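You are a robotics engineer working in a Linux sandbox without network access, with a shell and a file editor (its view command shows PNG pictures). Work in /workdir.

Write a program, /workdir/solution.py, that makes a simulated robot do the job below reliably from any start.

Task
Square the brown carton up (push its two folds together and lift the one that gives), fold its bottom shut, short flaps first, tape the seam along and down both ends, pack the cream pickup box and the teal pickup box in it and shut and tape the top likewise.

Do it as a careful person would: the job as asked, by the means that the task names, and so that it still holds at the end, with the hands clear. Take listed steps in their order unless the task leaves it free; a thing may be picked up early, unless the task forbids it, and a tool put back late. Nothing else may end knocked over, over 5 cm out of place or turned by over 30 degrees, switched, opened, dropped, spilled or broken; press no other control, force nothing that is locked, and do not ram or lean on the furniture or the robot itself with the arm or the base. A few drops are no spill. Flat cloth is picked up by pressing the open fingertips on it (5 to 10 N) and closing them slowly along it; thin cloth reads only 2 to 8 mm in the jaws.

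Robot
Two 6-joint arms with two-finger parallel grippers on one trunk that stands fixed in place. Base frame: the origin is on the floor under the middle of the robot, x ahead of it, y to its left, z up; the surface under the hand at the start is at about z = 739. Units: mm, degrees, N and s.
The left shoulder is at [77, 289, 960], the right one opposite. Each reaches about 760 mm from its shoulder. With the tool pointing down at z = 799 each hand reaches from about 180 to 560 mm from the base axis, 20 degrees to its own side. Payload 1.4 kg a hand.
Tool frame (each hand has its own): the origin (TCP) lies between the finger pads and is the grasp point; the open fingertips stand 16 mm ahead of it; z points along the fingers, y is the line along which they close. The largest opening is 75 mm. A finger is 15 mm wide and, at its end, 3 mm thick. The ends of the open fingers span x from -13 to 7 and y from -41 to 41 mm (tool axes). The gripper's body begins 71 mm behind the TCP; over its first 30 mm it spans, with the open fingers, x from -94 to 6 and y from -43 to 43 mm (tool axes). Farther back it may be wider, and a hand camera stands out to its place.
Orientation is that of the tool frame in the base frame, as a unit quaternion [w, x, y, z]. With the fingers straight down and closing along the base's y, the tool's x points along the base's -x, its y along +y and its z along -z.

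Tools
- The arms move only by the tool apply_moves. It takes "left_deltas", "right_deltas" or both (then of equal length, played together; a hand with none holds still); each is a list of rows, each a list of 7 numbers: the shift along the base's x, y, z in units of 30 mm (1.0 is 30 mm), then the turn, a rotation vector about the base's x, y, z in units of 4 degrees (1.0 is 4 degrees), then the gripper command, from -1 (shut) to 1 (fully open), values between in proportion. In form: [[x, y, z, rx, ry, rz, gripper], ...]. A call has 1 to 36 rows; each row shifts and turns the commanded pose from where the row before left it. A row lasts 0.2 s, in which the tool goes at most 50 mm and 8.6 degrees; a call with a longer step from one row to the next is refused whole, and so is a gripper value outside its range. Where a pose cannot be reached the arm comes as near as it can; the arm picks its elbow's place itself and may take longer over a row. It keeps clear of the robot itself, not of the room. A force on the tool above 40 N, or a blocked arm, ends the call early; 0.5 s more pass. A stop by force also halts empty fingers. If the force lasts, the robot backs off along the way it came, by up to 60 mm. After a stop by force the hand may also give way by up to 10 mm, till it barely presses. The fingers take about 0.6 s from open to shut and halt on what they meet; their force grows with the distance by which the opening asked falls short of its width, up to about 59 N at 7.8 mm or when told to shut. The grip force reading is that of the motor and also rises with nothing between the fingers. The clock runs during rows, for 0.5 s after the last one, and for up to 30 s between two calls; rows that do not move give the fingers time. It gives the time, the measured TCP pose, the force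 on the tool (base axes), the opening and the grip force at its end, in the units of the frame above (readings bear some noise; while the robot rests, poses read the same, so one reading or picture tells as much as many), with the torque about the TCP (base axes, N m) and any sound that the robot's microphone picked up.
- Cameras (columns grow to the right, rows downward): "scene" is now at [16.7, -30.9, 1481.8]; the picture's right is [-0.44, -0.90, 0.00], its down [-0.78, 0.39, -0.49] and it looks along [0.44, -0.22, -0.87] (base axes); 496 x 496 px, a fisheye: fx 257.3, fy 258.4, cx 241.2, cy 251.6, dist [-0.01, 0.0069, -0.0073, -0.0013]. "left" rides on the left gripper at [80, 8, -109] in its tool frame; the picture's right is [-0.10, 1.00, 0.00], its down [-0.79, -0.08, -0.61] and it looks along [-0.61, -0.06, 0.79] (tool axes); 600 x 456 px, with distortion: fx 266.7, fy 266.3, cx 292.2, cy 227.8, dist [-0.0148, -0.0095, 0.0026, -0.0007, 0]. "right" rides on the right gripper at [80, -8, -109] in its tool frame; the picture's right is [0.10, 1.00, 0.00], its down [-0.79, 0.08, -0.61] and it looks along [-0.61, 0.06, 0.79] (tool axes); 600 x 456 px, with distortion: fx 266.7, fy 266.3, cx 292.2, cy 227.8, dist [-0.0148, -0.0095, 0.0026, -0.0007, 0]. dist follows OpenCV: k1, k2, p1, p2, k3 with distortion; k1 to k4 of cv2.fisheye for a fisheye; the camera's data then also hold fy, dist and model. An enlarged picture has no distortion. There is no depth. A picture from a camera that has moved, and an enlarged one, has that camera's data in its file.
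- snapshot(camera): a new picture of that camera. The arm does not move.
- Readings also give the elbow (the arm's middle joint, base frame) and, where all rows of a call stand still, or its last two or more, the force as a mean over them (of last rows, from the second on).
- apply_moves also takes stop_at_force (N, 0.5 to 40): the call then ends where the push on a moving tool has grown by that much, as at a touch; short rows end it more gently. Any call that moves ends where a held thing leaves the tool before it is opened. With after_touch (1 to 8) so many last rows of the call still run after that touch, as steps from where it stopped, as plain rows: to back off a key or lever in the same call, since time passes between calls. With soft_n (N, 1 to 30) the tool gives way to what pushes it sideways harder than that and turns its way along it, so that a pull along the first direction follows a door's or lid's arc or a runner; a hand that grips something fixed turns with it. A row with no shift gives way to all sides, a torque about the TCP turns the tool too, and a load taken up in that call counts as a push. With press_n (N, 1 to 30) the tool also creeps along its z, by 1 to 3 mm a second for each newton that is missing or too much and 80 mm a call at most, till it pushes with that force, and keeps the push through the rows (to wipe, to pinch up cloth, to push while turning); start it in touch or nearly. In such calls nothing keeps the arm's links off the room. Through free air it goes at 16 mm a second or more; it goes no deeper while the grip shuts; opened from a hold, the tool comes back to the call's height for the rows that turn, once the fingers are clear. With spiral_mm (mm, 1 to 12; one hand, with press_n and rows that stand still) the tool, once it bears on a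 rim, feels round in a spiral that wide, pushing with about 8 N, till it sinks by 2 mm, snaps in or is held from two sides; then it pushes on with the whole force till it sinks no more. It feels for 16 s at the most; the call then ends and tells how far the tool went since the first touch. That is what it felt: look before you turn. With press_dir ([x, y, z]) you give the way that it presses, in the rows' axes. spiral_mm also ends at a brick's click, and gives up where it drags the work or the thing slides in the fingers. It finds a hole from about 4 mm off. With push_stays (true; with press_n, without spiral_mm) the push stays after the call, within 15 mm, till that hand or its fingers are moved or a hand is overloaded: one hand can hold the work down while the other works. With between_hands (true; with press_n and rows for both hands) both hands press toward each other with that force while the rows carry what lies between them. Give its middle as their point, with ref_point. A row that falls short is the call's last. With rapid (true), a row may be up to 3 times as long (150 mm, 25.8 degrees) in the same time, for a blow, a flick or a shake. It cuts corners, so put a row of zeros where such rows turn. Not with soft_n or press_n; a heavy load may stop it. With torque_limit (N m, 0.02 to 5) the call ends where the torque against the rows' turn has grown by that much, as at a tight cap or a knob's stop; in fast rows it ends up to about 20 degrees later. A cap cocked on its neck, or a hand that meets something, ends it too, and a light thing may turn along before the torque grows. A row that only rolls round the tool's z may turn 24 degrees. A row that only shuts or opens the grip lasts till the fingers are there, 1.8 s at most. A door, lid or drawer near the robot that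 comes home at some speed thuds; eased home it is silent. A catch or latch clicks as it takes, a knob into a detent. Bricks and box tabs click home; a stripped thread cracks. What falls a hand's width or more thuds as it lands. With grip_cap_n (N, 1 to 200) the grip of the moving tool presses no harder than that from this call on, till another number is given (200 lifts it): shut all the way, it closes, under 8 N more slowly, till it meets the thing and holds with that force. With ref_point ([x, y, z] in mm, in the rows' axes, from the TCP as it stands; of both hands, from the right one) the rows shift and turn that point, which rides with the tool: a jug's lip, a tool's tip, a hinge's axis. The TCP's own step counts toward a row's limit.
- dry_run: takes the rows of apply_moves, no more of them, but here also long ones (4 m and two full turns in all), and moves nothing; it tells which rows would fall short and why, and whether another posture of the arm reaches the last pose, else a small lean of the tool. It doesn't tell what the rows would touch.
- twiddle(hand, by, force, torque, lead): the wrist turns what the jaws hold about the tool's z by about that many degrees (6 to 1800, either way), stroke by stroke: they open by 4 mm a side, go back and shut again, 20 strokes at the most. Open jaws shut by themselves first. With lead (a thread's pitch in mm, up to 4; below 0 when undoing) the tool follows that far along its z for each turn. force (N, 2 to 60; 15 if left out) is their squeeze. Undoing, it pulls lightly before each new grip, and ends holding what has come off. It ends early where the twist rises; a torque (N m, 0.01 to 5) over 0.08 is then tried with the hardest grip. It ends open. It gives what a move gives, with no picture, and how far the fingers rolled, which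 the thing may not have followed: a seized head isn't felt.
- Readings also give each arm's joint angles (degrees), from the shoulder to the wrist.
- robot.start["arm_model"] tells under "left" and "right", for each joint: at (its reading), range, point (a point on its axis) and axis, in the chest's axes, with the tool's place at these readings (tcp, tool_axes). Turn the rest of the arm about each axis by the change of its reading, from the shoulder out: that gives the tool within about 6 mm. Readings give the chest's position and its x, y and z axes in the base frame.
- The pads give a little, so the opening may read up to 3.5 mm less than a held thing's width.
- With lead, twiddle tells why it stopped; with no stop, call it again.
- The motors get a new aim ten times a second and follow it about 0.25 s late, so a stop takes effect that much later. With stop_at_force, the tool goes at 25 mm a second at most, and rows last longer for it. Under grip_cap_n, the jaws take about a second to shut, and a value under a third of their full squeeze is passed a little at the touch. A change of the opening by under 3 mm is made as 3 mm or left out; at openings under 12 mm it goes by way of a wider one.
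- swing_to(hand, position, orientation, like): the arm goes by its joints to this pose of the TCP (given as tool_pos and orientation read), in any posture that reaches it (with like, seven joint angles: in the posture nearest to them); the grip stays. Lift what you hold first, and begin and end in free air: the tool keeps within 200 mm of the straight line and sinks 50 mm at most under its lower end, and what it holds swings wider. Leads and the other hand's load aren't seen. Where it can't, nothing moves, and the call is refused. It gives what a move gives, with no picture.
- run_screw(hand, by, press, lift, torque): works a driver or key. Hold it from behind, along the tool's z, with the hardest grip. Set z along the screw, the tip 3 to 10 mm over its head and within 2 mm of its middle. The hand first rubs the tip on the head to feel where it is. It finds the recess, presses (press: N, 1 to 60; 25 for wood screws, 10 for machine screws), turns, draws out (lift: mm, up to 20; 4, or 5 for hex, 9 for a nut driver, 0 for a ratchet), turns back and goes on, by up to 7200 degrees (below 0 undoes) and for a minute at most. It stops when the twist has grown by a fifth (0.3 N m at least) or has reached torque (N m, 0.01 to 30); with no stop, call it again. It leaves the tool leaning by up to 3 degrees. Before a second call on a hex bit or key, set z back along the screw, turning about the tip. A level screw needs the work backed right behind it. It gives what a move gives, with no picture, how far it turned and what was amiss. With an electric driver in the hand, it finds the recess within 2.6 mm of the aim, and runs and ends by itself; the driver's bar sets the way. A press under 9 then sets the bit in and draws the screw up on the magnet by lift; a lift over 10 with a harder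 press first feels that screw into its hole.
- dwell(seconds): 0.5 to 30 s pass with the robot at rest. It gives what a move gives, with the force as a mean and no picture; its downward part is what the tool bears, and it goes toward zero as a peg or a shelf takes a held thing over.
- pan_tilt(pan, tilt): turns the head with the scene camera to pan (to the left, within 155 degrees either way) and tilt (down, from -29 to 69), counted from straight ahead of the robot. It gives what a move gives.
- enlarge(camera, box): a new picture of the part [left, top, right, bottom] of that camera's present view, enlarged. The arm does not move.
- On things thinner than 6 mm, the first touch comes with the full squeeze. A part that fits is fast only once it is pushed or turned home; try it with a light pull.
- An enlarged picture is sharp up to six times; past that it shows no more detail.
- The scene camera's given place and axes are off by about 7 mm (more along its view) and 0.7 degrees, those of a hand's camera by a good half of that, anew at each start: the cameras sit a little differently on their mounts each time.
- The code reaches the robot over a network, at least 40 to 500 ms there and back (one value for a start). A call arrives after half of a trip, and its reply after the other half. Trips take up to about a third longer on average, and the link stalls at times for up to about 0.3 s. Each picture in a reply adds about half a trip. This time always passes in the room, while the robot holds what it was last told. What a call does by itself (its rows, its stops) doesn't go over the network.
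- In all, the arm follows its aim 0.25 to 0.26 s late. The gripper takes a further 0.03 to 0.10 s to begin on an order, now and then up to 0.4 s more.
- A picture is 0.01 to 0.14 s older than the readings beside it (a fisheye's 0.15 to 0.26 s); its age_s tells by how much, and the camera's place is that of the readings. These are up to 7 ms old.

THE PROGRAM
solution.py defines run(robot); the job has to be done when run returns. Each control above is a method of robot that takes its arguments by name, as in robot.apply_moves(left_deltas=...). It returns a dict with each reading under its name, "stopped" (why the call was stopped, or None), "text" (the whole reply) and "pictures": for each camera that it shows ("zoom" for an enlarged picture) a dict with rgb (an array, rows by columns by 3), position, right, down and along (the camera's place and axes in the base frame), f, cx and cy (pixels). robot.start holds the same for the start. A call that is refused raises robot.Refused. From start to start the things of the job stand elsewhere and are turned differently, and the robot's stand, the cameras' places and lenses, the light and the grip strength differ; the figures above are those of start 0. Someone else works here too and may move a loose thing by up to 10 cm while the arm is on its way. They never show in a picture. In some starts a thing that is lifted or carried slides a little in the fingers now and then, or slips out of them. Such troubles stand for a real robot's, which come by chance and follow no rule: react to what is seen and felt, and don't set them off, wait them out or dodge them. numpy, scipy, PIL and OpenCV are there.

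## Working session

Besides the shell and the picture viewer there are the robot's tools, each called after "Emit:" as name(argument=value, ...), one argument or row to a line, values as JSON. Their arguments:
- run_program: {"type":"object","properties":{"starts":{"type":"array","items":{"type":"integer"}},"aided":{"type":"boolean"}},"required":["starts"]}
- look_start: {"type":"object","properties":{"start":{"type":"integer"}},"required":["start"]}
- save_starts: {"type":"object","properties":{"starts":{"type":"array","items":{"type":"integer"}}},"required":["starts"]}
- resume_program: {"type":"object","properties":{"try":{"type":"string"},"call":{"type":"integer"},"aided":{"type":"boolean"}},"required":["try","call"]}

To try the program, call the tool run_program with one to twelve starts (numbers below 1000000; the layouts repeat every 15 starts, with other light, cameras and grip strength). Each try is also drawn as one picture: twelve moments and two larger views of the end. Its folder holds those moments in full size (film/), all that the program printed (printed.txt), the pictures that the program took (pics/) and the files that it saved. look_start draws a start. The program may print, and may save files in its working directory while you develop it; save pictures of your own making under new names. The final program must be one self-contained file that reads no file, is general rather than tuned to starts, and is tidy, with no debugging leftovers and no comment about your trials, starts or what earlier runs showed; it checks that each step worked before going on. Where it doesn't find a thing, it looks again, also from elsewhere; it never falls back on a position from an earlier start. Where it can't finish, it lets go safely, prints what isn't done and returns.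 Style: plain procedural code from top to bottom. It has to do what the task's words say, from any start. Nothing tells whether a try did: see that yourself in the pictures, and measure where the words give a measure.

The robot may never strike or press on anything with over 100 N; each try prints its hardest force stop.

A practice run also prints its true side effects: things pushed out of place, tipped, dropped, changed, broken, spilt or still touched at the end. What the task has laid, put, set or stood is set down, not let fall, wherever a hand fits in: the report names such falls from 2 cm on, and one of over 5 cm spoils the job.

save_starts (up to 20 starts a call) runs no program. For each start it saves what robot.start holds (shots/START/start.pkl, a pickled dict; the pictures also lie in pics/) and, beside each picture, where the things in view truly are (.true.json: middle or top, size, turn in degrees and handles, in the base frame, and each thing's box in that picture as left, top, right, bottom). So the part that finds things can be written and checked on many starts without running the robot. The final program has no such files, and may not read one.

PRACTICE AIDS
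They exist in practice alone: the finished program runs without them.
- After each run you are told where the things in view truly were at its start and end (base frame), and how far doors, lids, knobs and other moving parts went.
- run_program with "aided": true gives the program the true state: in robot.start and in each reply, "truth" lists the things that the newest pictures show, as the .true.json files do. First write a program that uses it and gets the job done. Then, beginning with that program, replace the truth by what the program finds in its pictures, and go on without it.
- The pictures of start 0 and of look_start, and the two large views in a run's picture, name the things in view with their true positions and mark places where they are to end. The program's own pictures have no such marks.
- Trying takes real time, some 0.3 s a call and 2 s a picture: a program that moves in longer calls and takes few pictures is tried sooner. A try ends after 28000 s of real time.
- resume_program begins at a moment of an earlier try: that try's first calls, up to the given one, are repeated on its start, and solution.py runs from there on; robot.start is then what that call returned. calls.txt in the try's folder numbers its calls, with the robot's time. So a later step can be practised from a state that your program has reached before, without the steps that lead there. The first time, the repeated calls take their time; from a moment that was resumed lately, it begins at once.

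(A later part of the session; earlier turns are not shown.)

```bash
cd /workdir; cat src/c_fit.py src/d_see.py
```

```text
# ---------------------------------------------------------------- fitting models to the edges in pictures
# A model maps a vector of values to blocks. A block is its middle and its three half sides.

def block(middle, axes, size):
    return np.vstack([middle, axes.T * np.array(size)[:, None] / 2])


def edge_pieces(blocks):
    """Cuts the blocks' edges into pieces. Returns the block of each, and its middle and direction in that block's terms."""
    owners, terms = [], []
    for i, sides in enumerate(norm(blocks[:, 1:])):
        for k in np.nonzero(sides > 4)[0]:
            count = 1 + int(sides[k] / 12)
            for along, u, v in itertools.product((np.arange(count) * 2 + 1) / count - 1, (-1, 1), (-1, 1)):
                owners.append(i)
                terms.append([[1, *np.roll([along, u, v], k)], [0, *np.eye(3)[k] / sides[k]]])
    return np.array(owners), np.array(terms)


def hidden(points, eye, blocks):
    scaled = blocks[:, 1:] / (norm(blocks[:, 1:]) * (norm(blocks[:, 1:]) - 0.15))[..., None]
    start = np.einsum("pbi,bki->pbk", points[:, None] - blocks[:, 0], scaled)
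    way = np.einsum("pi,bki->pbk", eye - points, scaled) + 1e-9
    enter, leave = ((-np.sign(way) - start) / way).max(2), ((np.sign(way) - start) / way).min(2)
    return ((leave > enter) & (leave > 0)).any(1)


def edge_maps(pic, slack):
    """For 16 directions, how surely a straight edge passes within `slack` pixels of each pixel."""
    maps = pic.setdefault("edges", {})
    if 0 not in maps:
        mix = np.array([[0.33, 0.33, 0.33], [1.5, -1.5, 0], [0, 1.2, -1.2]], np.float32)
        colour = cv2.GaussianBlur(np.log(pic["rgb"].astype(np.float32) + 15) @ mix.T, (0, 0), 0.8)
        dx, dy = (cv2.Sobel(colour, -1, i, 1 - i, scale=1 / 8) for i in (1, 0))
        y, x = np.mgrid[-8:9, -8:9]
        maps[0] = np.zeros((16, *colour.shape[:2]), np.uint8)
        for k, a in enumerate(np.arange(16) * 11.25):
            c, s = float(cos(a)), float(sin(a))
            line = np.maximum(0, 1 - abs(y * c - x * s)) * (np.hypot(x, y) < 8.5)
            strength = norm(cv2.filter2D(dy * c - dx * s, -1, line / line.sum()))
            clutter = cv2.blur(norm(dx * c + dy * s), (5, 5))
            maps[0][k, 2:-2, 2:-2] = 255 * (strength / (cv2.dilate(strength, np.ones((3, 3))) + 0.004 + 0.5 * clutter))[2:-2, 2:-2] ** 3
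    if slack not in maps:
        maps[slack] = np.array([cv2.blur(cv2.dilate(m, np.ones((slack | 1,) * 2)), (slack | 1,) * 2) for m in maps[0]])
    return maps[slack]


def ratings(model, values, changes, pics, slack):
    """The evidence for the model after each of many small changes of its values; edges may lie `slack` mm off."""
    blocks, free = model(values), np.nonzero(changes.any(0))[0]
    owners, terms = edge_pieces(blocks)
    points, ways = (terms @ blocks[owners]).transpose(1, 0, 2)
    nudged = np.array([points + ways] + [(terms[:, :1] @ model(values + np.eye(len(values))[k])[owners])[:, 0] for k in free])
    total, count = np.zeros(len(changes)), 0
    for pic in pics:
        at, size = project(pic, points), np.array(pic["rgb"].shape[1::-1])
        shown = ~hidden(points, pic["place"], np.array([*blocks, *pic["arms"]])) & ((at > 0) & (at < size)).all(1)
        if not shown.any():
            continue
        shifts = project(pic, nudged[:, shown]) - at[shown]
        direction = np.round(np.arctan2(shifts[0, :, 1], shifts[0, :, 0]) * 16 / np.pi).astype(int) % 16
        pixels = np.clip(at[shown] + 0.5 + np.tensordot(changes[:, free], shifts[1:], 1), 0, size - 1).astype(int)
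        maps = edge_maps(pic, int(slack * pic["focal"][0] / norm(blocks[0, 0] - pic["place"])) // 2 * 2)
        total += maps[direction, pixels[..., 1], pixels[..., 0]].sum(1) / 255
        count += shown.sum()
    return total, max(count, 1)


def refine(model, values, spread, pics, slacks=(10, 5, 2, 0)):
    """The values near the given ones that fit best, and the share of the model's edges that the pictures bear out."""
    values, spread, dice = np.array(values, float), np.array(spread, float), np.random.default_rng(0)
    drift, width = np.zeros(len(values)), np.eye(len(values))
    for slack in np.repeat(slacks, 4):
        trials = dice.multivariate_normal(np.zeros(len(values)), width, 1000) * np.resize([1, 1, 0.5, 2.5], (1000, 1))
        evidence, count = ratings(model, values + drift * spread, trials * spread, pics, slack)
        best = trials[np.argsort(0.15 * norm((drift + trials)[:, spread > 0]) ** 2 - evidence)[:30]]
        drift, width = drift + best.mean(0), 0.3 * width + 0.7 * best.T @ best / len(best)
    return values + drift * spread, evidence.max() / count


def search(model, values, reach, yaws, pics, step=6):
    """The best place within reach and the best of the yaws, for a model whose values begin with x, y, z and yaw."""
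    changes = np.zeros((len(np.arange(-reach, reach, step)) ** 2, len(values)))
    changes[:, :2] = list(itertools.product(np.arange(-reach, reach, step), repeat=2))
    found = []
    for yaw in yaws:
        turned = np.r_[values[:3], yaw, values[4:]]
        evidence, count = ratings(model, turned, changes, pics, 1.6 * step)
        found.append((evidence.max() / count, turned + changes[evidence.argmax()]))
    return max(found, key=lambda pair: pair[0])[1]


def corners(blocks):
    return np.vstack(np.array([(1, *signs) for signs in itertools.product((-1, 1), repeat=3)]) @ blocks)


def outline(pic, points, border):
    """The part of a picture that points span, with a border in mm."""
    mask = cv2.fillConvexPoly(np.ones(pic["rgb"].shape[:2], np.uint8), cv2.convexHull(project(pic, points).astype(np.int32)), 0)
    return cv2.distanceTransform(mask, cv2.DIST_L2, 5) <= border * pic["focal"][0] / ((points[0] - pic["place"]) @ pic["axes"][:, 2])


def without(pic, *known):
    """The picture without the edges of known things."""
    return {**pic, "edges": {0: edge_maps(pic, 0) * ~np.any([outline(pic, corners(blocks), 3) for blocks in known], 0)}}


def from_above(at, radius, hand=None):
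    """A picture from the head or a hand of what lies within a radius of a place, turned as if it looked straight down."""
    pic = hand_corrected(look_from(hand), arms[hand]) if hand else look(at, 1.1 * radius)
    corner, step = np.asarray(at, float) + [radius, radius, 0], radius / 280
    pixels = np.clip(project(pic, sheet(corner, -Y * step, -X * step, 560, 560)), 0, np.array(pic["rgb"].shape[1::-1]) - 1)
    ahead, left, up = (corner - pic["place"]) / step
    return {"rgb": sample(pic["rgb"], pixels), "place": pic["place"], "axes": np.column_stack([-Y, -X, -Z]),
            "focal": np.array([-up, -up]), "middle": np.array([left, ahead]), "model": None, "arms": pic["arms"]}


# ---------------------------------------------------------------- the things

TABLE = 739                                        # roughly; it is measured in the survey
LENGTH, WIDTH, BOARD, FLAP = 200, 140, 3.5, 71     # the carton, measured inside
LONG_HINGE, SHORT_HINGE = 45.5, 41.5               # from the middle of the walls
BOXES, BOX_WEIGHT, BOX_SQUEEZE = ("cream box", "teal box"), 1.2, 12


def carton_blocks(middle, axes, corner, flaps):
    """The carton's walls and flaps. The flaps' angles run short, short, long, long, first at the upper end."""
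    blocks, sides = [], (heading(corner), X)
    for i, (kind, sign) in enumerate(itertools.product((0, 1), (1, -1))):
        along, hinge, span = sides[kind], (SHORT_HINGE, LONG_HINGE)[kind], (WIDTH, LENGTH)[kind]
        out = np.cross(along, Z) * sign * (1, -1)[kind]
        wall = sides[1 - kind] * sign * (LENGTH, WIDTH)[kind] / 2 + out * BOARD / 2
        blocks.append([wall, along * span / 2, Z * hinge, out * BOARD / 2])
        for up, angle in ((Z, flaps[i]), (-Z, flaps[4 + i])):
            way, face = up * cos(angle) - out * sin(angle), out * cos(angle) + up * sin(angle)
            blocks.append([wall + up * hinge + way * FLAP / 2, along * (span / 2 - 3), way * FLAP / 2, face * BOARD / 2])
    return placed(np.array(blocks), middle, axes)


def lying_carton(values):
    """x, y, z: the table under the middle of the lower wall; yaw; the walls' angle."""
    axes = turn(values[3] * Z) @ turn(90 * X)
    middle = values[:3] + axes @ (Y * BOARD + heading(values[4]) * WIDTH / 2)
    return carton_blocks(middle, axes, values[4], np.zeros(8))


def standing_carton(values):
    """x, y, z: the middle of the walls; yaw; the walls' angle; the eight flaps' angles."""
    return carton_blocks(values[:3], turn(values[3] * Z), values[4], values[5:])


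def pickup_box(values):
    """x, y, z: under its middle; yaw; length, width, height."""
    return block(values[:3] + Z * values[6] / 2, turn(values[3] * Z), values[4:])[None]


def leaflet(values):
    """x, y, z: the middle of its front's lower edge; yaw; how far it leans back."""
    axes = turn(values[3] * Z) @ turn(values[4] * Y)
    return block(values[:3] + axes[:, 2] * 152, axes, (1, 423, 304))[None]


def ring(middle, radius, count):
    return [block(middle + radius * heading(a), turn(a * Z), (0.4, 6.3 * radius / count, 0.4)) for a in np.arange(count) * 360 / count]


# The gun's frame lies in the middle of its handle: x toward the roller, y toward the roll, z up as it lies on its side.
ROLLER, HUB, GUN_HEIGHT, GUN_WEIGHT, GUN_MASS_AT = np.array([233, -33, 0]), np.array([127, 27, 0]), 29, 5.1, np.array([100, 15, -3])
GUN = np.array([block([1.5, 0, 0], np.eye(3), (129, 22, 30)), *ring(HUB + 25 * Z, 37, 12), *ring(HUB + 25 * Z, 53.5, 16),
                *ring(ROLLER + 24 * Z, 11, 8)])


def placed(blocks, middle, axes):
    return blocks @ axes.T + np.outer([1, 0, 0, 0], middle)


def lying_gun(values):
    """x, y, z: the table under the middle of its handle; yaw."""
    return placed(GUN, values[:3] + Z * GUN_HEIGHT, turn(values[3] * Z))


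def arm_blocks():
    """Rough blocks round the arms, for telling what they hide."""
    blocks = []
    for hand in HANDS:
        p, axes = where(hand)
        parts = [block([-44, 0, -86], np.eye(3), (100, 90, 36)), block([-44, 0, -150], np.eye(3), (64, 64, 100))]
        parts += [block([x, side * (gap(hand) + y) / 2, z], np.eye(3), (length, y, 42))
                  for side in (-1, 1) for x, y, z, length in ((-14, 12, -5, 42), (-35, 26, -47, 76))]
        blocks += list(placed(np.array(parts), p, axes))
        joints = forward(hand, inverse(hand, p, axes)[0])[2]
        blocks += [block((a + b) / 2, frame(b - a, unit([1, 2, 3])), (70, 70, norm(b - a) + 50)) for a, b in zip(joints[1:3], joints[2:4])]
    return blocks


# ---------------------------------------------------------------- finding them

def on_table(place):
    """The point of the table's top under a place."""
    return np.array([place[0], place[1], world["table"] @ [place[0], place[1], 1]])


def colours(pic, points):
    return np.log(sample(pic["rgb"], project(pic, points)) + 15.0)


def right_way_round(values, pic):
    """The flat carton as given or turned end for end, whichever has its slits where the picture is dark."""
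    def lightness(option):
        along, across = heading(option[3]), heading(option[3] + 90)
        slits = [sheet(option[:3] + along * 30 + across * side * 52 + Z * 10, along, across * side, 21, 55) for side in (-1, 1)]
        return sum(profile.min() - np.median(profile) for profile in (colours(pic, slit).mean((0, 2)) for slit in slits))

    return min(values, np.r_[values[:3] + WIDTH * heading(values[3]), wrap(values[3] + 180), values[4:]], key=lightness)


def box_colour(values, pic):
    along, across = heading(values[3]), heading(values[3] + 90)
    top = np.median(colours(pic, sheet(values[:3] - along * 42 - across * 20 + Z * values[6], along, across, 84, 40)), (0, 1))
    round_it = np.median(colours(pic, values[:3] + np.array([[85 * heading(a) for a in range(0, 360, 5)]])), (0, 1))
    red, _, blue = top - round_it
    return "teal box" if blue - red > 0.55 and red < 0 else "cream box" if blue > 0.12 and red > -0.05 else None


def find_boxes(pic, level):
    for _ in range(8):
        box = search(pickup_box, np.array([440, -170, level, 0, 96, 52, 34.5]), 260, range(-90, 90, 6), [pic], 5)
        box, share = refine(pickup_box, box, [4, 4, 0, 3, 2, 1, 1], [pic], (5, 2, 0))
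        if share > 0.35 and box_colour(box, pic):
            things.setdefault(box_colour(box, pic), box)
        if all(name in things for name in BOXES):
            return
        pic = without(pic, pickup_box(box))
    raise Failed("the two pickup boxes were not found")


def survey(views):
    """Finds the leaflet, the flat carton, the tape gun and the two boxes, and from them the table's top."""
    things.clear()
    stand = search(leaflet, np.array([620, 50, TABLE, 0, 30]), 220, range(-24, 25, 4), [from_above([850, 50, TABLE], 520)], 8)
    stand = things["leaflet"] = refine(leaflet, stand, [10, 10, 10, 3, 2], views[:2] + views[12:18])[0]
    pic = without(from_above([420, 60, TABLE], 400), leaflet(stand))
    flat = search(lying_carton, np.array([400, 100, TABLE, 0, 2]), 240, range(-180, 180, 4), [pic], 8)
    flat = right_way_round(refine(lying_carton, flat, [6, 6, 6, 3, 0], [pic])[0], pic)
    flat = things["carton"] = refine(lying_carton, flat, [6, 5, 8, 2, 0], views)[0]
    pic = without(from_above([420, 400, flat[2]], 360), leaflet(stand), lying_carton(flat))
    gun = search(lying_gun, np.array([380, 430, flat[2], 0]), 240, range(-180, 180, 4), [pic], 8)
    things["gun"], share = refine(lying_gun, gun, [6, 6, 0, 3], [pic])
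    if share < 0.35:
        raise Failed("the tape gun was not found")
    find_boxes(without(from_above([440, -170, flat[2]], 340), leaflet(stand), lying_carton(flat)), flat[2])
    for name, model in (("gun", lying_gun), *zip(BOXES, [pickup_box] * 2)):
        closer, share = refine(model, things[name], [3, 3, 4, 1, 1, 1, 0.5][:len(things[name])], views, (5, 2, 0))
        if share > 0.3:
            things[name] = closer
    feet = np.array([values[:3] for values in things.values() if abs(values[2] - flat[2]) < 9])
    world["table"] = np.linalg.lstsq(np.r_[feet * [1, 1, 0] + Z, [120 * X, 120 * Y]], np.r_[feet[:, 2], 0, 0], rcond=None)[0]
    world["middle"] = np.clip(stand[0] + stand[1] * np.tan(np.radians(stand[3])) - 190, 350, 410)


def sight(model, values, spread, hand=None, known=()):
    """Fits a model to a new picture, both where it is expected and wherever it may have been moved to."""
    points = corners(model(values))
    middle = points.mean(0)
    pic = from_above(middle, norm(points - middle).max() + 90, hand)
    stayed, share = refine(model, values, spread, [pic])
    moved = search(model, stayed, 130, values[3] + np.arange(-45, 46, 5), [without(pic, *known)])
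    if norm(moved[:2] - stayed[:2]) > 6 or abs(moved[3] - stayed[3]) > 4:
        moved, better = refine(model, np.r_[moved[:4], values[4:]], spread, [pic])
        if better > 1.15 * share:
            return moved, better, pic
    return stayed, share, pic


def measure(name, model, spread, hand=None):
    """Brings a thing's values up to date. If it is not seen, the free hands make way and the head looks again."""
    for _ in range(3):
        known = [pickup_box(things[box]) for box in BOXES if box != name and name in BOXES]
        values, share, pic = sight(model, things[name], spread, hand, known)
        if share > (0.2 if name == "carton" else 0.3):
            seen = BOXES[box_colour(values, pic) == BOXES[1]] if name in BOXES else name
            things[seen] = values
            if seen == name:
                return values
        park(*[h for h in HANDS if not arms[h]["goal"][3].any() and not arms[h]["load"][0]])
        hand = None
    raise Failed("the %s was lost from sight" % name)
```

```bash
cd /workdir; cat src/e_take.py src/f_square.py; cat dev/mk2.sh dev/f6.py dev/f7.py dev/res2.py dev/ln.sh dev/m3.py
```

```text
# ---------------------------------------------------------------- taking and putting down the boxes and the gun

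def raised(waypoint, height, opening=None):
    return waypoint[0] + Z * height, waypoint[1], opening, NO_PUSH


def take(name, model, hand, grasp, opening, widths, squeeze):
    """Grips a thing on the table at grasp(its values), after a last look from close by."""
    for _ in range(6):
        before = things[name]
        fly(**{hand: raised(grasp(before), 85, opening)})
        values = measure(name, model, [5, 5, 1.5, 3, 0, 0, 0][:len(before)], hand)
        if norm(where(hand)[0] - raised(grasp(values), 85)[0]) > 20 or abs(values[3] - before[3]) > 8:
            continue
        move(**{hand: raised(grasp(values), 45)})
        move(**{hand: grasp(values)}, speed=70)
        if where(hand)[0][2] < grasp(values)[0][2] + 5:
            move(**{hand: [shifted(hand, opening=0)] * 8}, grip_cap_n=squeeze)
            if widths[0] < gap(hand) < widths[1]:
                return
        move(**{hand: [shifted(hand, opening=opening)] * 3 + [raised(grasp(values), 85)]})
    raise Failed("the %s could not be gripped" % name)


def let_go(hand, place, opening):
    """Lowers what a hand holds till it stands, and draws the open hand up."""
    move(**{hand: raised(place, 12)}, speed=90)
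    move(**{hand: raised(place, 0)}, speed=30)
    arms[hand]["load"] = 0, TCP
    move(**{hand: [raised(place, -1)] * 2 + [raised(place, -1, opening)] * 4 + [raised(place, 85)]})


def shift_thing(name, model, hand, grasp, goal, load, opening, widths, squeeze):
    """Carries a thing to another place on the table and sees that it is there."""
    for _ in range(3):
        take(name, model, hand, grasp, opening, widths, squeeze)
        arms[hand]["load"] = load
        height = 15 if name == "gun" else 45
        move(**{hand: [shifted(hand, Z * height), raised(grasp(goal), height)]}, speed=90)
        let_go(hand, grasp(goal), opening)
        things[name] = goal
        values = measure(name, model, [5, 5, 0, 4, 0, 0, 0][:len(goal)], hand)
        if norm(corners(model(values)).mean(0) - corners(model(goal)).mean(0)) < 20 and abs(values[3] - goal[3]) < 10:
            return
    raise Failed("the %s could not be put in its place" % name)


def box_grasp(values, tilt=0):
    """Across the box, with the camera toward the end that suits the right arm."""
    radial = azimuth(from_shoulder("right", values))
    return aim(values[:3] + Z * (values[6] - 3), leaning(heading(radial + wrap(values[3] - radial, 180)), tilt), at=TCP)


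def shift_box(name, goal):
    tilt = max(range(0, 41, 8), key=lambda t: min(20, margin("right", [raised(box_grasp(things[name], t), h) for h in (0, 85)])))
    shift_thing(name, pickup_box, "right", lambda values: box_grasp(values, tilt), goal, (BOX_WEIGHT, TCP), 75, (44, 58), BOX_SQUEEZE)


def gun_grasp(values, backward=True):
    """On the handle, close to the roll; for taping, the camera is toward the roll."""
    along = heading(values[3])
    return aim(values[:3] + along * 48 + Z * (GUN_HEIGHT - 8), leaning(-along, -15), at=TCP) if backward else \
        aim(values[:3] + along * 35 + Z * (GUN_HEIGHT - 8), leaning(along, 28), at=TCP)


def gun_load(grasp):
    p, axes = grasp(np.zeros(4))[:2]
    return GUN_WEIGHT, axes.T @ (GUN_MASS_AT + Z * GUN_HEIGHT - p)


def shift_gun(goal):
    def grasp(values):
        return gun_grasp(values, backward)

    backward = min(margin("left", [raised(gun_grasp(values), h) for h in (0, 85)]) for values in (things["gun"], goal)) > 5
    shift_thing("gun", lying_gun, "left", grasp, goal, gun_load(grasp), 52, (17, 26), 200)


# ---------------------------------------------------------------- making room

def bare_table(pic, own):
    """The part of a picture that shows bare table, going by the colour round the part `own`."""
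    mix = np.array([[0.1, 0.1, 0.1], [1, -1, 0], [0, 1, -1]]).T
    fine, coarse = (np.log(rgb + 15.0) @ mix for rgb in (cv2.GaussianBlur(pic["rgb"], (0, 0), 1.2), cv2.medianBlur(pic["rgb"], 25)))
    usual = np.median(coarse[(cv2.dilate(own.astype(np.uint8), np.ones((41, 41))) > 0) & ~own], 0)
    return (norm(fine - coarse) < 0.08) & (norm(coarse - usual) < 0.16) | own


def free_place(name, model, needed, elbow_room, suits):
    """The nearest place for a thing that is bare, outside the needed areas and suits; where it lies, if that will do."""
    values = things[name]
    foot, middle = corners(model(values)) * [1, 1, 0] + Z * values[2], values[:3]
    pic = from_above(middle, 340)
    taken = np.any([outline(pic, area * [1, 1, 0] + Z * values[2], 0) for area in needed], 0)
    if suits(values) and not (taken & outline(pic, foot, 0)).any():
        return values
    covered = ~bare_table(pic, outline(pic, np.r_[corners(model(values)), foot], 12))
    shifts = sheet(np.array([340, 340, 0]), -Y * 340 / 56, -X * 340 / 56, 112, 112)
    options = []
    for twist in range(-90, 91, 10):
        shape = outline(pic, (foot - middle) @ turn(twist * Z).T + middle, 10)
        overlap = sum(cv2.filter2D(np.float32(mask), -1, np.float32(part))[::5, ::5]
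                      for mask, part in ((taken, shape), (covered, shape | outline(pic, middle[None], elbow_room))))
        costs = norm(shifts) + abs(twist) + 2 * overlap
        options += [(cost, *shift, twist) for cost, shift in zip(costs[costs < 1000], shifts[costs < 1000])]
    for _, *shift, twist in sorted(options):
        goal = np.r_[on_table(middle + shift), values[3] + twist, values[4:]]
        if suits(goal):
            return goal
    raise Failed("there is no room to put the %s aside" % name)


def flat_middle(values):
    return values[:3] + heading(values[3]) * WIDTH / 2


def next_slide(values):
    """The flat carton's values along its next slide toward the place for squaring, and the line across which it is held."""
    rest = wrap(-90 - values[3])
    lines = [line for line in (0, 180, 90, -90) if abs(wrap(line - rest)) < 56]
    twist, line = max(((np.clip(rest, -48 - wrap(line - rest), 48 - wrap(line - rest)), line) for line in lines),
                      key=lambda option: option[0] * rest)
    way = (on_table([world["middle"], -22]) - flat_middle(values)) * (1 if twist == rest else 0.5)
    return [np.r_[flat_middle(values) + s * way - heading(values[3] + s * twist) * WIDTH / 2, values[3] + s * twist, values[4]]
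            for s in np.linspace(0, 1, 7)], line


def slide_grip(values, line, out=0, up=0, squeeze=0, down=0):
    """Both hands' fingertips at opposite edges of the flat carton."""
    across, half = heading(values[3] + line), (LENGTH + WIDTH) / 2 if line % 180 == 0 else LONG_HINGE + FLAP
    grip = []
    for hand, side in SIDE.items():
        edge = flat_middle(values) - side * across * half
        away = from_shoulder(hand, edge)
        axes = frame(leaning(unit(away), np.interp(norm(away), [370, 560], [10, 50]))[:, 2], side * (Y - across))
        grip.append(aim(edge - side * across * out + Z * up, axes, 0, side * across * squeeze - Z * down, HEEL))
    return grip


def make_room():
    """Moves the gun and the boxes out of the carton's way, and turns the gun so that it can be taken for taping."""
    needed, values = [corners(block([world["middle"], 43, 0], np.eye(3), (240, 514, 1))[None])], things["carton"]
    for _ in range(4):
        path, line = next_slide(values)
        needed += [corners(block(flat_middle(step), turn(step[3] * Z), (360, 253, 1))[None]) for step in path]
        needed += [corners(block(tip[0], np.eye(3), (50, 50, 1))[None]) for step in path[::6] for tip in slide_grip(step, line, 20)]
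        values = path[-1]
    world["gun's place"] = things["gun"]
    goal = free_place("gun", lying_gun, needed, 85, lambda v: margin("left", [raised(gun_grasp(v), h) for h in (0, 150)]) > 8)
    if goal is not things["gun"]:
        shift_gun(goal)
        park("left")
    for name in sorted(BOXES, key=lambda box: things[box][1]):
        goal = free_place(name, pickup_box, needed, 52, lambda v: v[0] > 235 and 180 < norm(from_shoulder("right", v)) < 470)
        if goal is not things[name]:
            shift_box(name, goal)
            park("right")


def off_middle(values):
    """How far the lying carton is from the place for squaring; up to 1 will do."""
    return max(abs(wrap(values[3] + 90)) / 7, norm(flat_middle(values)[:2] - [world["middle"], -15]) / 22)


def slide_carton():
    """Slides the flat carton between the fingertips to the middle, with its folds to the left and right."""
    for _ in range(7):
        values = measure("carton", lying_carton, [8, 8, 0, 4, 0])
        if off_middle(values) < 1:
            return
        path, line = next_slide(values)
        fly(**dict(zip(HANDS, slide_grip(values, line, 18, 75))))
        if norm(measure("carton", lying_carton, [3, 3, 0, 1, 0])[:4] - values[:4]) > 8:
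            continue
        move_both([slide_grip(values, line, 18, 15)])
        move_both([slide_grip(values, line, 18, 0, 0, 3), slide_grip(values, line, 0, 0, 3, 3), slide_grip(values, line, 0, 0, 7, 3)], speed=40)
        move_both([slide_grip(step, line, 0, 0, 7, 1.5) for step in path], speed=80)
        move_both([slide_grip(path[-1], line, 0, 0, 2, 1), slide_grip(path[-1], line, 15, 5), slide_grip(path[-1], line, 18, 75)], speed=100)
        things["carton"] = path[-1]
    raise Failed("the flat carton could not be slid to the middle")


# ---------------------------------------------------------------- squaring the carton and standing it up

def lying_frame(values):
    """The lower wall's left and right edges, the directions along and across it, and tool axes that close along it."""
    along, across = heading(values[3]), heading(values[3] + 90)
    return values[:3] - along * LENGTH / 2, values[:3] + along * LENGTH / 2, along, across, leaning(across, 0)


def left_stop(values, push, down, tilt=42, out=3, up=-1):
    """The left fingertips on the table against the left fold."""
    fold, _, along, across, axes = lying_frame(values)
    return aim(fold - along * out + Z * up, turn(-tilt * across) @ axes, 0, along * push - Z * down)


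def part_layers(values, squeeze):
    """Pushes the folds together and lifts the right one, which gives."""
    _, pivot, along, across, axes = lying_frame(values)

    def on_fold(angle, push, out=3, up=0):
        fold = pivot + turn(-angle * across) @ along * WIDTH
        return aim(fold + along * out + Z * (3 + up - min(20, angle / 3)), turn((5 + 0.4 * angle) * across) @ axes, 0, -along * push)

    fly(left=left_stop(values, 0, 0, out=18, up=70), right=on_fold(0, 0, 18, 70))
    if norm(measure("carton", lying_carton, [3, 3, 0, 1, 0])[:4] - values[:4]) > 8:
        return
    move(left_stop(values, 0, 0, out=15, up=20), on_fold(0, 0, 15, 20))
    move(left_stop(values, 0, 1, out=15), on_fold(0, 0, 15, -2), speed=40)
    move(left_stop(values, 4, 4), on_fold(0, 4), speed=30)
    move_both([(left_stop(values, f, 4 + f / 5), on_fold(0, f)) for f in np.linspace(6, squeeze, 6)])
    move(left_stop(values, squeeze, 8), on_fold(0, squeeze, up=30), speed=30)
    move_both([(left_stop(values, f + 1, 5), on_fold(angle, f)) for angle, f in ((18, 12), (30, 6), (45, 3), (62, 2))], speed=40)
    wait(1)
    move([left_stop(values, 0, 0), left_stop(values, 0, 0, out=18, up=70)],
         [on_fold(40, 0), on_fold(30, 0, 25, 10), on_fold(30, 0, 30, 60)], speed=70)
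    things["carton"][4] = 25


def overbend(values, seconds):
    """Swings the upper wall over past square, with its edge between the right fingers, so that it springs back to square."""
    _, pivot, along, across, axes = lying_frame(values)

    def astride(angle, push=0, down=0, up=0, out=0):
        corner = pivot + Z * 6 + turn(-angle * across) @ along * WIDTH
        tilt = np.interp(angle, [115, 165], [30, 3])
        beyond = np.interp(angle, [60, 90, 115], [-52, -40, -30]) + 25 * cos(tilt)
        return aim(corner + along * (out + beyond) + Z * (up - 25 * sin(tilt)), turn(tilt * across) @ axes, 50,
                   -along * push - Z * down, TIP + 25 * Y)

    start = min(values[4], 95)
    fly(left=left_stop(values, 0, 0, 56, 25, 50), right=astride(start, up=50, out=25))
    if norm(measure("carton", lying_carton, [3, 3, 0, 1, 2])[:4] - values[:4]) > 8:
        return
    move([left_stop(values, 0, 1, 56, 18), left_stop(values, 0, 4, 56, 6)], astride(start, up=5, out=15), speed=60)
    for angle, push, down, up in ((35, 1, 0, 5), (50, 3, 0, 3), (65, 4, 1, 0), (80, 5, 3, 0), (95, 5, 5, 0), (105, 4, 8, 0),
                                  (115, 2.5, 10, 0), (122, 0.5, 11, 0)):
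        if angle > start:
            move(left_stop(values, push, 4, 56, 5), astride(angle, push, down, up), speed=60)
    move(left=left_stop(values, 0, 0, 56, 130, 130))
    move(right=[astride(angle, 0, down) for angle, down in ((128, 9), (135, 9), (150, 7), (165, 7))], speed=40)
    wait(seconds)
    move(right=[astride(angle, 0, max(0, angle / 15 - 6)) for angle in range(150, 70, -15)], speed=45)
    move(right=astride(70, up=60, out=40), speed=80)
    things["carton"][4] = 88


def wall_angle():
    """Measures the lying carton, whatever its walls' angle."""
    values = things["carton"]
    pic = from_above(values[:3] + heading(values[3]) * 40 + Z * 70, 260)
    options = [np.r_[values[:4], angle] for angle in (2, 15, 30, 45, 60, 75, 90, 105)]
    things["carton"] = max((refine(lying_carton, option, [8, 8, 0, 3, 6], [pic], (10, 4)) for option in options), key=lambda fit: fit[1])[0]
    return measure("carton", lying_carton, [3, 3, 0, 1, 2])[4]


def square_up():
    for attempt in range(9):
        angle = wall_angle()
        if abs(angle - 90) < 5:
            return
        if angle < 12 or off_middle(things["carton"]) > 1.8:
            slide_carton()
        if angle < 12:
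            part_layers(things["carton"], 20 + attempt % 3 * 2)
        else:
            overbend(things["carton"], 4)
    raise Failed("the carton could not be squared up")


def stand_up():
    """Takes the lying carton by the upper flap at its near end and stands it on its far end."""
    values = things["carton"]
    _, _, along, across, _ = lying_frame(values)
    edge, axes = values[:3] + across * (LONG_HINGE + FLAP), frame(turn(30 * Z) @ across, along)
    way = on_table([world["middle"], 0]) - edge - across * (WIDTH / 2 + BOARD)

    def on_flap(angle, opening, shift=0):
        rim, held = edge + turn(-angle * along) @ (Z * 145 - across * 233), turn(-max(angle, 35) * along)
        return aim(rim + held @ (across * 22 + Z * opening / 2) + shift, held @ axes, opening, at=TCP)

    fly(left=posture("left", PARK), right=on_flap(0, 75, along * 100 - across * 40 + Z * 50))
    if norm(measure("carton", lying_carton, [3, 3, 0, 1, 2])[:4] - values[:4]) > 8:
        return
    move(right=[on_flap(0, 75, along * 20 - across * 45 - Z * 12), on_flap(0, 75, -Z * 12)])
    move(right=[on_flap(*step) for step in ((5, 75), (15, 65), (25, 45), (32, 25), (35, 0), (35, 0), (35, 0))], speed=80, grip_cap_n=200)
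    move(right=[on_flap(35 + 55 * s, 0, way * s + Z * 14) for s in np.linspace(0, 1, 8)])
    move(right=on_flap(90, 0, way - Z * 3), speed=40)
    move(right=[shifted("right", opening=36)] * 3 + [shifted("right", -arms["right"]["goal"][1][:, 2] * 70)])
    things["carton"] = np.r_[on_table([world["middle"], 0]) + Z * (LONG_HINGE + FLAP), values[3] + 180, 90, np.zeros(8)]


#!/bin/bash
cd /workdir/dev; cat ../src/[a-y]_*.py z.py _res.py "$@" > ../solution.py; python3 -m py_compile ../solution.py
def main(robot):
    set_up(robot); V=calibrate()
    pickle.dump((V,arms,{k:world[k] for k in('wide','head error','chest')},TR,None),open('cal.pkl','wb'))
    survey(V); print(things,world['table'],world['middle']); park(*HANDS); make_room(); slide_carton(); park(*HANDS)
def main(robot):
    resume(robot); square_up(); stand_up(); park(*HANDS); measure('carton',standing_carton,[10,10,0,5,3]+[3]*8)
exec(open('/workdir/dev/off2.py').read())
import os
d=glob.glob('/workdir/runs/%s*'%sys.argv[1])[0]; n=int(sys.argv[2])
t=[float(l.split()[1]) for l in open(d+'/calls.txt') if l.split() and l.split()[0]==str(n)][0]
if os.path.exists(d+'/log2.pkl'): L=[l for l in pickle.load(open(d+'/log2.pkl','rb')) if l[0]<=t+.11][-1]; L[2].pop('seen',0)
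else:
    l=[l for l in pickle.load(open(d+'/log.pkl','rb')) if l[1]['time']<=t+.11][-1]; e=pickle.load(open('/workdir/dev/F.pkl','rb'))['7'][0]; world['reply']=l[1]
    for i,h in enumerate(HANDS):
        arms[h].update(offset=e[12*i:][:6],mount=e[12*i:][6:12],goal=(0,0,float((l[0][h][2]+1)*37.5))); take_stock(h); arms[h]['command']=tuple(l[0][h][:2])
    L=(l[1]['time'],arms,{'head error':e[24:]})
print(d,t,L[0]); open('/workdir/dev/_res.py','w').write('RES=pickle.loads(%r)\n'%pickle.dumps(L))
#!/bin/bash
cd /workdir/runs; r=${1:-$(ls | tail -1 | cut -c1-3)}; for d in $r*; do echo "== $d"; tail -n ${2:-40} $d/lines.txt | cut -c1-${3:-170}; done
exec(open('/workdir/dev/off2.py').read())
P=pics_of(sys.argv[1]); cols,w=int(sys.argv[2]),int(sys.argv[3]); o=[]
for i in map(int,sys.argv[4:]):
    p=P[i]; im=p['rgb'].copy(); f=p.get('fit') or (P[i+1].get('fit') if p['by'] in HANDS and i+1<len(P) else None)
    if f and f[0] in globals(): draw(p,globals()[f[0]](f[1]),im)
    cv2.putText(im,'%d t%.0f %s'%(i%len(P),p['time'],p['by']),(3,18),0,.7,(255,255,0),2); o.append(im)
tile(o,cols,w)
```

```bash
cd /workdir/dev; cat z.py off2.py vz.py; ./ln.sh 053 60 200; cat shortflaps.py f1.py g0.py
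```

```text
import pickle,copy,sys,traceback
np.set_printoptions(precision=1,suppress=True,linewidth=200)
LOG=[]; TR={}; PICS=[]
def _log():
    LOG.append((world['reply']['time'],copy.deepcopy(arms),copy.deepcopy({k:({**v,'rgb':np.zeros((496,1,1),np.uint8)} if k=='wide' else v) for k,v in world.items() if k not in('robot','reply','cloud')}),{k:v for k,v in world['reply'].items() if k not in('pictures','truth')},copy.deepcopy(things)))
_send=send
def send(rows,**k):
    ok=_send(rows,**k); _log()
    for l in world['reply']['text'].split('\n'):
        if 'short' in l or 'sound' in l or 'heard' in l or 'stopped' in l: print('  !!',l[:170])
    return ok
_move=move
def move(left=None,right=None,**k):
    for h,p in zip(HANDS,(left,right)):
        if p:
            a=arms[h]['goal']; w=(99,)
            for i,b in enumerate(p if isinstance(p,list) else [p]):
                for s in (.5,1):
                    q,m=inverse(h,a[0]+s*(b[0]-a[0]),turn(s*turn_of(b[1]@a[1].T))@a[1])
                    if m<w[0]: w=(round(float(m)),h,i,q.round())
                a=b
            if w[0]<2: print('!!! reach',w,[(f.name,f.lineno) for f in traceback.extract_stack()[-3:-1]])
    return _move(left,right,**k)
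_picture=picture
def picture(r):
    t=r.get('truth')
    if t is not None:
        world['seen']={x['name'].replace('brown carton ',''):x for x in t}; TR.update(world['seen'])
    return _picture(r)
_look=look
def look(at,radius):
    p=_look(at,radius); PICS.append({**p,'truth':world.get('seen'),'time':world['reply']['time'],'hands':{h:(*where(h),gap(h)) for h in HANDS},'by':traceback.extract_stack()[-2].name}); return p
def truth(tag,at,radius=200):
    look(at,radius); N=world.get('seen',{})
    s=' '.join('%s=%.0f'%(''.join(w[0] for w in k.split()),v['now']) for k,v in sorted(N.items()) if 'now' in v and abs(v['now'])>2.5 and k not in('back wall','right wall'))
    c=N.get('brown carton'); print('  T',tag,s,('C %s yaw %s tilt %s'%(np.array(c['centre'],int),c.get('yaw'),c.get('tilt')) if c else ''))
def show(*hs,at=TIP): print('t%.0f'%world['reply']['time'],*[x for h in hs or HANDS for x in (h[0],where(h,at).round(),pushing(h,at).round())],end='')
def resume(robot):
    set_up(robot); arms.update({h:{'stand':np.zeros(3),**a} for h,a in RES[1].items()}); world.update(RES[2]); things.update(RES[4] if len(RES)>4 else {})
    if 'wide' not in world: world['wide']=head_corrected(picture(robot.snapshot(camera='scene')),world['head error'])
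def run(robot):
    try: main(robot)
    finally: pickle.dump(LOG,open('log2.pkl','wb')); pickle.dump(PICS,open('pics.pkl','wb'))
_sight=sight
def sight(model,*a):
    v,s,p=_sight(model,*a); FITS.append((len(PICS)-1,model.__name__,v)); N=world.get('seen') or {}
    tr=' '.join('%s=%.0f'%(''.join(w[0] for w in k.split()),x['now']) for k,x in sorted(N.items()) if 'now' in x and abs(x['now'])>2.5 and k not in('back wall','right wall')) if 'carton' in model.__name__ else ''
    PICS[-1]['fit']=(model.__name__,v); LINES.append('t%.0f #%d %s %s %.2f %s'%(world['reply']['time'],len(PICS)-1,model.__name__[:9],' '.join('%.0f'%x for x in v),s,tr)); return v,s,p
FITS=[]; LINES=[]
_look_from=look_from
def look_from(hand):
    p=_look_from(hand)
    if 'table' in world: PICS.append({**hand_corrected(p,arms[hand]),'time':world['reply']['time'],'by':hand})
    return p
import builtins
def print(*a,end='\n'): LINES.append(' '.join(str(x) for x in a))
def run(robot):
    try: main(robot)
    except Exception as e: LINES.append(traceback.format_exc()[-700:] if not isinstance(e,Failed) else 'FAILED %s'%e); builtins.print(LINES[-1][-200:])
    finally:
        for p in PICS: p.pop('edges',0)
        pickle.dump(LOG,open('log2.pkl','wb')); pickle.dump(PICS,open('pics.pkl','wb')); open('lines.txt','w').write('\n'.join(LINES)+'\n')
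import pickle,sys,glob,json,time
for f in sorted(glob.glob('/workdir/src/[a-y]_*.py')): exec(open(f).read())
np.set_printoptions(precision=1,suppress=True,linewidth=200)
class _R: start=pickle.load(open('/workdir/shots/7/start.pkl','rb'))
set_up(_R)
exec(open('/workdir/dev/vz.py').read())
def draw(pic,blocks,im=None,k=1,col=(0,255,255)):
    if im is None: im=cv2.resize(pic['rgb'],None,fx=k,fy=k,interpolation=cv2.INTER_CUBIC)
    o,t=edge_pieces(blocks); p,w=(t@blocks[o]).transpose(1,0,2); s=~hidden(p,pic['place'],blocks)
    for a,b in zip(project(pic,(p-w*4)[s]),project(pic,(p+w*4)[s])):
        if abs(np.r_[a,b]).max()<3000: cv2.line(im,tuple((((a+.5)*k-.5)*16).astype(int).tolist()),tuple((((b+.5)*k-.5)*16).astype(int).tolist()),col,1,cv2.LINE_AA,4)
    return im
def tile(o,cols,w=None):
    if w: o=[cv2.resize(i,(w,w),interpolation=cv2.INTER_AREA) for i in o]
    o=o+[o[0]*0]*(-len(o)%cols); cv2.imwrite('/workdir/m.png',np.vstack([np.hstack(o[i:i+cols]) for i in range(0,len(o),cols)])[:,:,::-1])
def pics_of(r): return pickle.load(open(sorted(glob.glob('/workdir/runs/%s*'%r))[-1]+'/pics.pkl','rb'))
== 053_start12
t188 #1 lying_car 428 52 728 -89 2 0.35 
t188 #2 lying_car 429 52 728 -89 2 0.40 
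t196 #3 lying_car 429 52 728 -89 2 0.40 
t212 #5 lying_car 428 56 728 -88 22 0.41 lw=22
t217 #6 lying_car 428 56 728 -88 22 0.39 lw=22
!!! reach (-13, 'right', 3, array([42., 80., 21., 78.,  2., 40.])) [('square_up', 1025), ('overbend', 999)]
t246 #8 lying_car 427 60 728 -87 -2 0.23 lw=92
t246 #9 lying_car 427 48 728 -87 -2 0.26 lw=92
t252 #10 lying_car 404 179 728 -92 -2 0.27 lw=33
t252 #12 lying_car 398 183 728 -88 85 0.29 lw=34
t261 #13 lying_car 284 290 728 -89 86 0.17 lw=54
t266 #14 lying_car 390 53 728 -90 84 0.22 lw=54
hand, known)
                         ~~~~~^^^^^^^^^^^^^^^^^^^^^^^^^^^^^^^^^^^^^^^^^^
  File "solution.py", line 1096, in sight
    v,s,p=_sight(model,*a); FITS.append((len(PICS)-1,model.__name__,v)); N=world.get('seen') or {}
          ~~~~~~^^^^^^^^^^
  File "solution.py", line 732, in sight
    points = corners(model(values))
                     ~~~~~^^^^^^^^
  File "solution.py", line 618, in standing_carton
    return carton_blocks(values[:3], turn(values[3] * Z), values[4], values[5:])
  File "solution.py", line 603, in carton_blocks
    for up, angle in ((Z, flaps[i]), (-Z, flaps[4 + i])):
                          ~~~~~^^^
IndexError: index 0 is out of bounds for axis 0 with size 0

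def flap(c,e,x,z,F=0,t=35,d=12):
    o={}
    for h,n in (('left',e),('right',-e)):
        k=np.cross(Z,n); m=unit(n*z-Z*x); R=frame(rot(k,-t)@-Z,-n)
        o[h]=(*loaded(h,tip(c+n*(x-100)+Z*z-k*d,R,(0,0,16)),m*F),-1)
    return o
def run(robot):
    resume(robot); zt=738; c=np.array([378,33,zt+157.5]); e=rot(Z,-91.7)@X
    path(**seq([flap(c,e,-25,110),flap(c,e,-25,55)]))
    for w in ((5,55,4),(35,50,4),(52,30,4),(58,0,4),(50,-28,4),(38,-45,4)):
        path(**seq([flap(c,e,*w)]),v=60); print(tp('left'),S['r']['left_force'],tp('right'),S['r']['right_force']); truth(w,at=c,w=80)
    path(**seq([flap(c,e,*w) for w in ((48,-28),(52,0),(48,30),(30,70),(-20,110))]),v=60); truth('rel',at=c,w=80)
    robot.dwell(seconds=10); truth('rel',at=c,w=80)
def flat_back(P,n,F,t=46,d=40):
    R=frame(n*sin(t)-Z*cos(t),Z); return aim(P,R,0,-Z*F,np.array([-13,0,16])+d*unit([-72,0,-81]))
def main(robot):
    resume(robot); c=np.array([397,27,899.5]); s=heading(28); v=heading(118)
    def both(x,z,t=52): return [aim(c+n*(x-72)+Z*z,leaning(heading(azimuth(n)+k),t),0) for n,k in((-v,0),(v,-28))]
    def pr(w): show(); truth(w,c)
    move_both([both(-35,95),both(-25,50)])
    for i,w in enumerate(((-12,50),(-5,50),(1,50),(7,50),(13,49),(19,47),(24,44),(29,41),(34,36),(38,31),(42,25,50),(45,19,48),(47,14,46),(48,11,46))):
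        move_both([both(*w)],firm=15,speed=60)
        if i%3==1: pr(w)
    wait(15)
    move_both([both(*w) for w in ((42,25,50),(25,60),(-35,95))],speed=60); pr('rel')
    if min(TR[k+' bottom flap']['now'] for k in('front','back'))<35: return
    c[:2]=(np.array(TR['front bottom flap']['pivot'])+TR['back bottom flap']['pivot'])[:2]/2; print(c); n=heading(115); P=c+s*10
    park('left'); move(right=by_joints('right',flat_back(P+Z*90-v*50,n,0))+[flat_back(P+Z*70,n,0)])
    for z,F in ((45,2),(30,6),(15,10),(3,13),(3,17)):
        move(right=flat_back(P+Z*z,n,F),speed=40); show('right'); truth(F,c)
def flat_back(P,n,F,t=46,d=40):
    R=frame(n*sin(t)-Z*cos(t),Z); return aim(P,R,0,-Z*F,np.array([-13,0,16])+d*unit([-72,0,-81]))
GA=frame(np.array([sin(15),0,-cos(15)]),X); GRIP=np.array([48,0,-8.]); ROL=GA.T@([233,-33,0]-GRIP); COM=GA.T@([100,15,-3]-GRIP)
def gun(P,s,lean,F=(0,0,0)):
    v=np.cross(Z,s); return aim(P,turn(v*lean)@np.column_stack([-Z,-s,v])@GA,0,np.array(F,float),ROL)
def takegun(H,yaw):
    G=turn(Z*yaw); p=H+G@GRIP; R=G@GA; O=np.zeros(3)
    move(left=by_joints('left',aim(p+Z*110,R,52,at=O))+[aim(p+Z*60,R,52,at=O)]); move(left=aim(p,R,52,at=O),speed=70); truth('grasp',p,150); move(left=[aim(p,R,0,at=O)]*5)
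    if gap('left')<15: raise Failed('gap')
    arms['left']['load']=(5.1,COM); move(left=aim(p+Z*170,R,0,at=O),speed=80); print('gap',gap('left'))
def hpic(hand):
    p=look_from(hand); PICS.append({**hand_corrected(p,arms[hand]),'truth':world.get('seen'),'time':world['reply']['time'],'by':hand})
```

```bash
cd /workdir/dev; python3 m3.py 053 3 500 5 6 7 8 9 10
```

```text
(no output)
```

View /workdir/m.png

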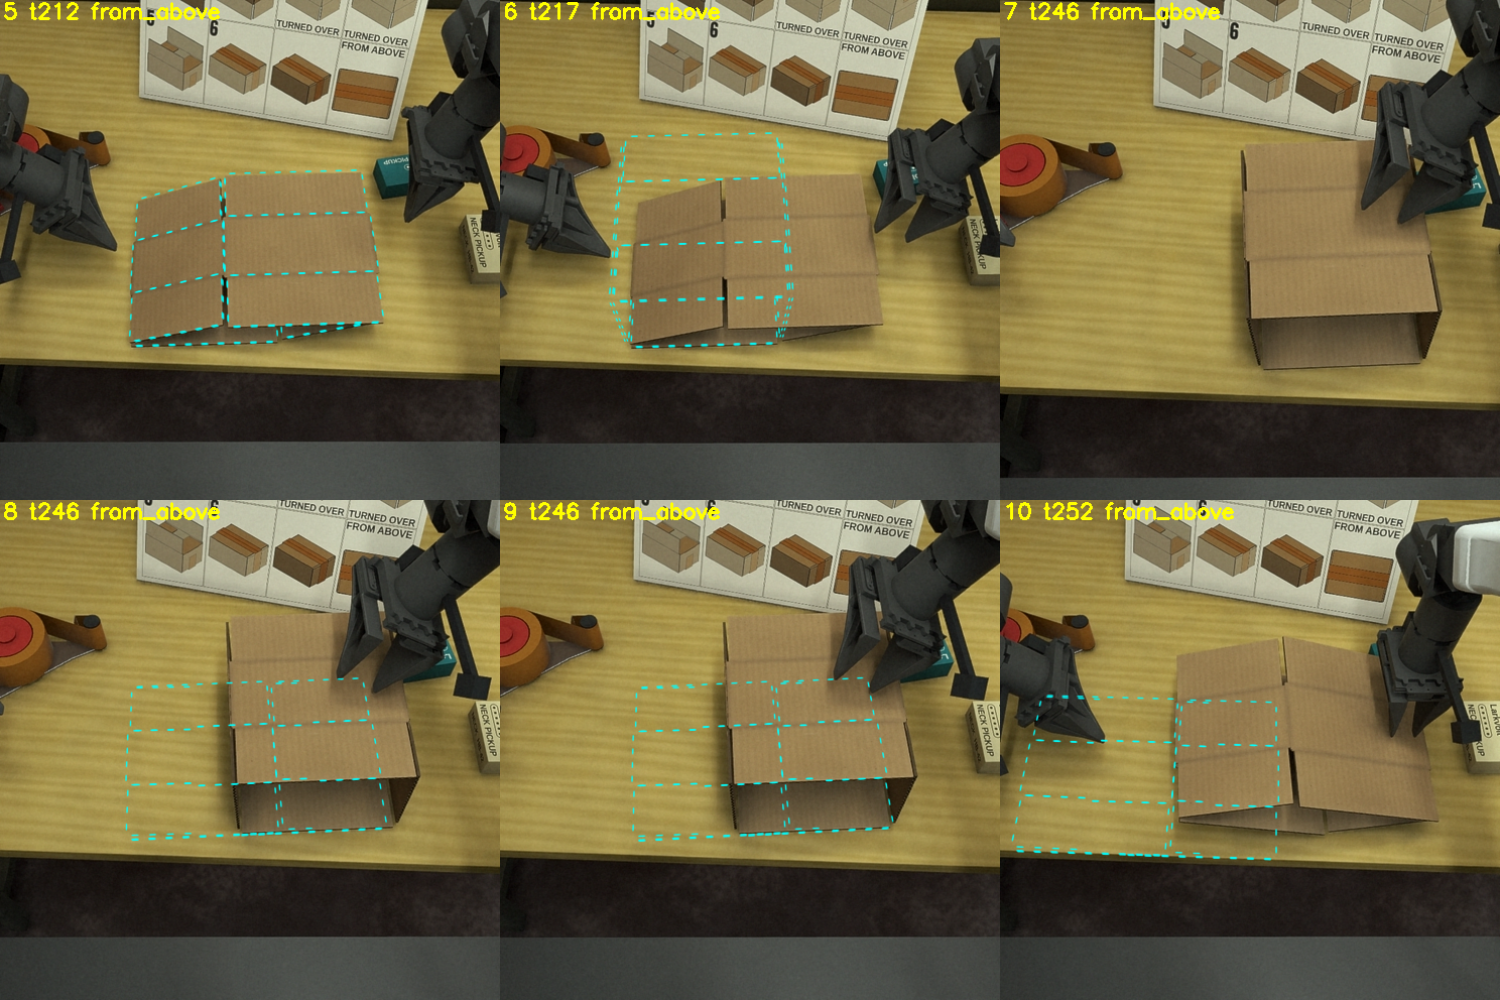

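```bash
cd /workdir/dev; cat lg2.py; python3 lg2.py 053 215 247; ls ../runs/053*/ ../runs/053*/film; sed -n 1,200p ../runs/053*/calls.txt | sed -n 20,45p | cut -c1-150
```

```text
exec(open('/workdir/dev/off2.py').read())
d=sorted(glob.glob('/workdir/runs/%s*'%sys.argv[1]))[-1]; t0,t1=map(float,sys.argv[2:4])
for t,a,w,r,*_ in pickle.load(open(d+'/log2.pkl','rb')):
    if t0<=t<=t1:
        arms.update(a); world['reply']=r
        print(t,*[x for h in (sys.argv[4:] or HANDS) for x in (h[0],where(h,TIP).round(),'err',(where(h)[0]-a[h]['goal'][0]).round(),'F',pushing(h).round(),gap(h))])
216.8 l [427. 180. 779.] err [ 3. -0.  0.] F [-1.  0.  0.] 0.0 r [ 438. -190.  813.] err [1. 0. 0.] F [ 0.  0. -0.] 50.1
220.1 l [426. 174. 729.] err [ 1. 12.  2.] F [ 1. -6. -8.] 0.0 r [ 435. -178.  768.] err [-0.  3.  0.] F [ 0. -0.  0.] 50.1
221.6 l [426. 173. 729.] err [ 1. 12.  2.] F [ 0. -7. -8.] 0.0 r [ 435. -144.  794.] err [ 0.  6. -1.] F [ 0. -0.  1.] 50.4
222.7 l [427. 171. 729.] err [ 1. 10.  1.] F [ 0. -8. -7.] 0.0 r [ 434. -125.  821.] err [0. 0. 1.] F [ 0.  3. -2.] 50.4
223.9 l [427. 168. 729.] err [2. 8. 1.] F [-0. -8. -6.] 0.0 r [ 435. -111.  840.] err [  2. -14.   4.] F [ 0.  8. -4.] 50.7
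225.1 l [428. 168. 729.] err [2. 8. 1.] F [-0. -9. -6.] 0.0 r [435. -96. 853.] err [  2. -27.   6.] F [ 1. 12. -9.] 50.7
226.2 l [428. 168. 729.] err [2. 8. 1.] F [-0. -9. -6.] 0.0 r [435. -66. 873.] err [  4. -27.  25.] F [  2.  14. -14.] 50.4
227.2 l [428. 169. 729.] err [2. 8. 1.] F [-0. -8. -6.] 0.0 r [434. -25. 889.] err [ 3. -7. 45.] F [  2.  11. -19.] 49.5
228.1 l [428. 168. 729.] err [3. 8. 1.] F [-0. -6. -6.] 0.0 r [431.  50. 880.] err [ 1. 46. 42.] F [  2.  -4. -13.] 49.2
229.2 l [428. 167. 729.] err [3. 7. 1.] F [-0. -4. -6.] 0.0 r [431.  39. 852.] err [ 1. 23. 20.] F [  1.  -2. -14.] 49.2
231.2 l [422. 287. 857.] err [ 1.  1. -1.] F [-0. -0. -0.] 0.0 r [431.  39. 852.] err [ 1. 23. 20.] F [  1.  -2. -14.] 49.5
234.2 l [422. 287. 857.] err [ 1.  1. -1.] F [-0. -0. -0.] 0.0 r [426.  38. 841.] err [ -3. -32.  72.] F [ -0.   5. -26.] 50.4
244.1 l [422. 287. 857.] err [ 1.  1. -1.] F [-0. -0. -0.] 0.0 r [434. -68. 855.] err [ 2.  9. 10.] F [ 0. -1. -2.] 50.1
245.6 l [422. 287. 857.] err [ 1.  1. -1.] F [-0. -0. -0.] 0.0 r [ 435. -126.  901.] err [1. 2. 0.] F [ 0. -0. -2.] 50.1
../runs/053_start12/:
calls.txt
film
film.png
lines.txt
log2.pkl
pics
pics.pkl
printed.txt
solution.py

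../runs/053_start12/film:
00_0s.png
01_18s.png
02_40s.png
03_58s.png
04_83s.png
05_105s.png
06_129s.png
07_153s.png
08_182s.png
09_202s.png
10_239s.png
11_270s.png
20 16.4 s snapshot
21 16.4 s snapshot
22 18.0 s apply_moves
23 19.1 s dwell
24 19.1 s snapshot
25 19.2 s snapshot
26 21.8 s apply_moves
27 22.9 s dwell
28 22.9 s snapshot
29 23.0 s snapshot
30 26.6 s apply_moves
31 27.6 s dwell
32 27.7 s snapshot
33 27.8 s snapshot
34 30.2 s apply_moves
35 31.2 s dwell
36 31.3 s snapshot
37 31.4 s snapshot
38 33.8 s apply_moves
39 34.8 s dwell
40 34.9 s snapshot
41 35.0 s snapshot
42 36.7 s apply_moves
43 37.7 s dwell
44 37.8 s snapshot
45 37.9 s snapshot
```

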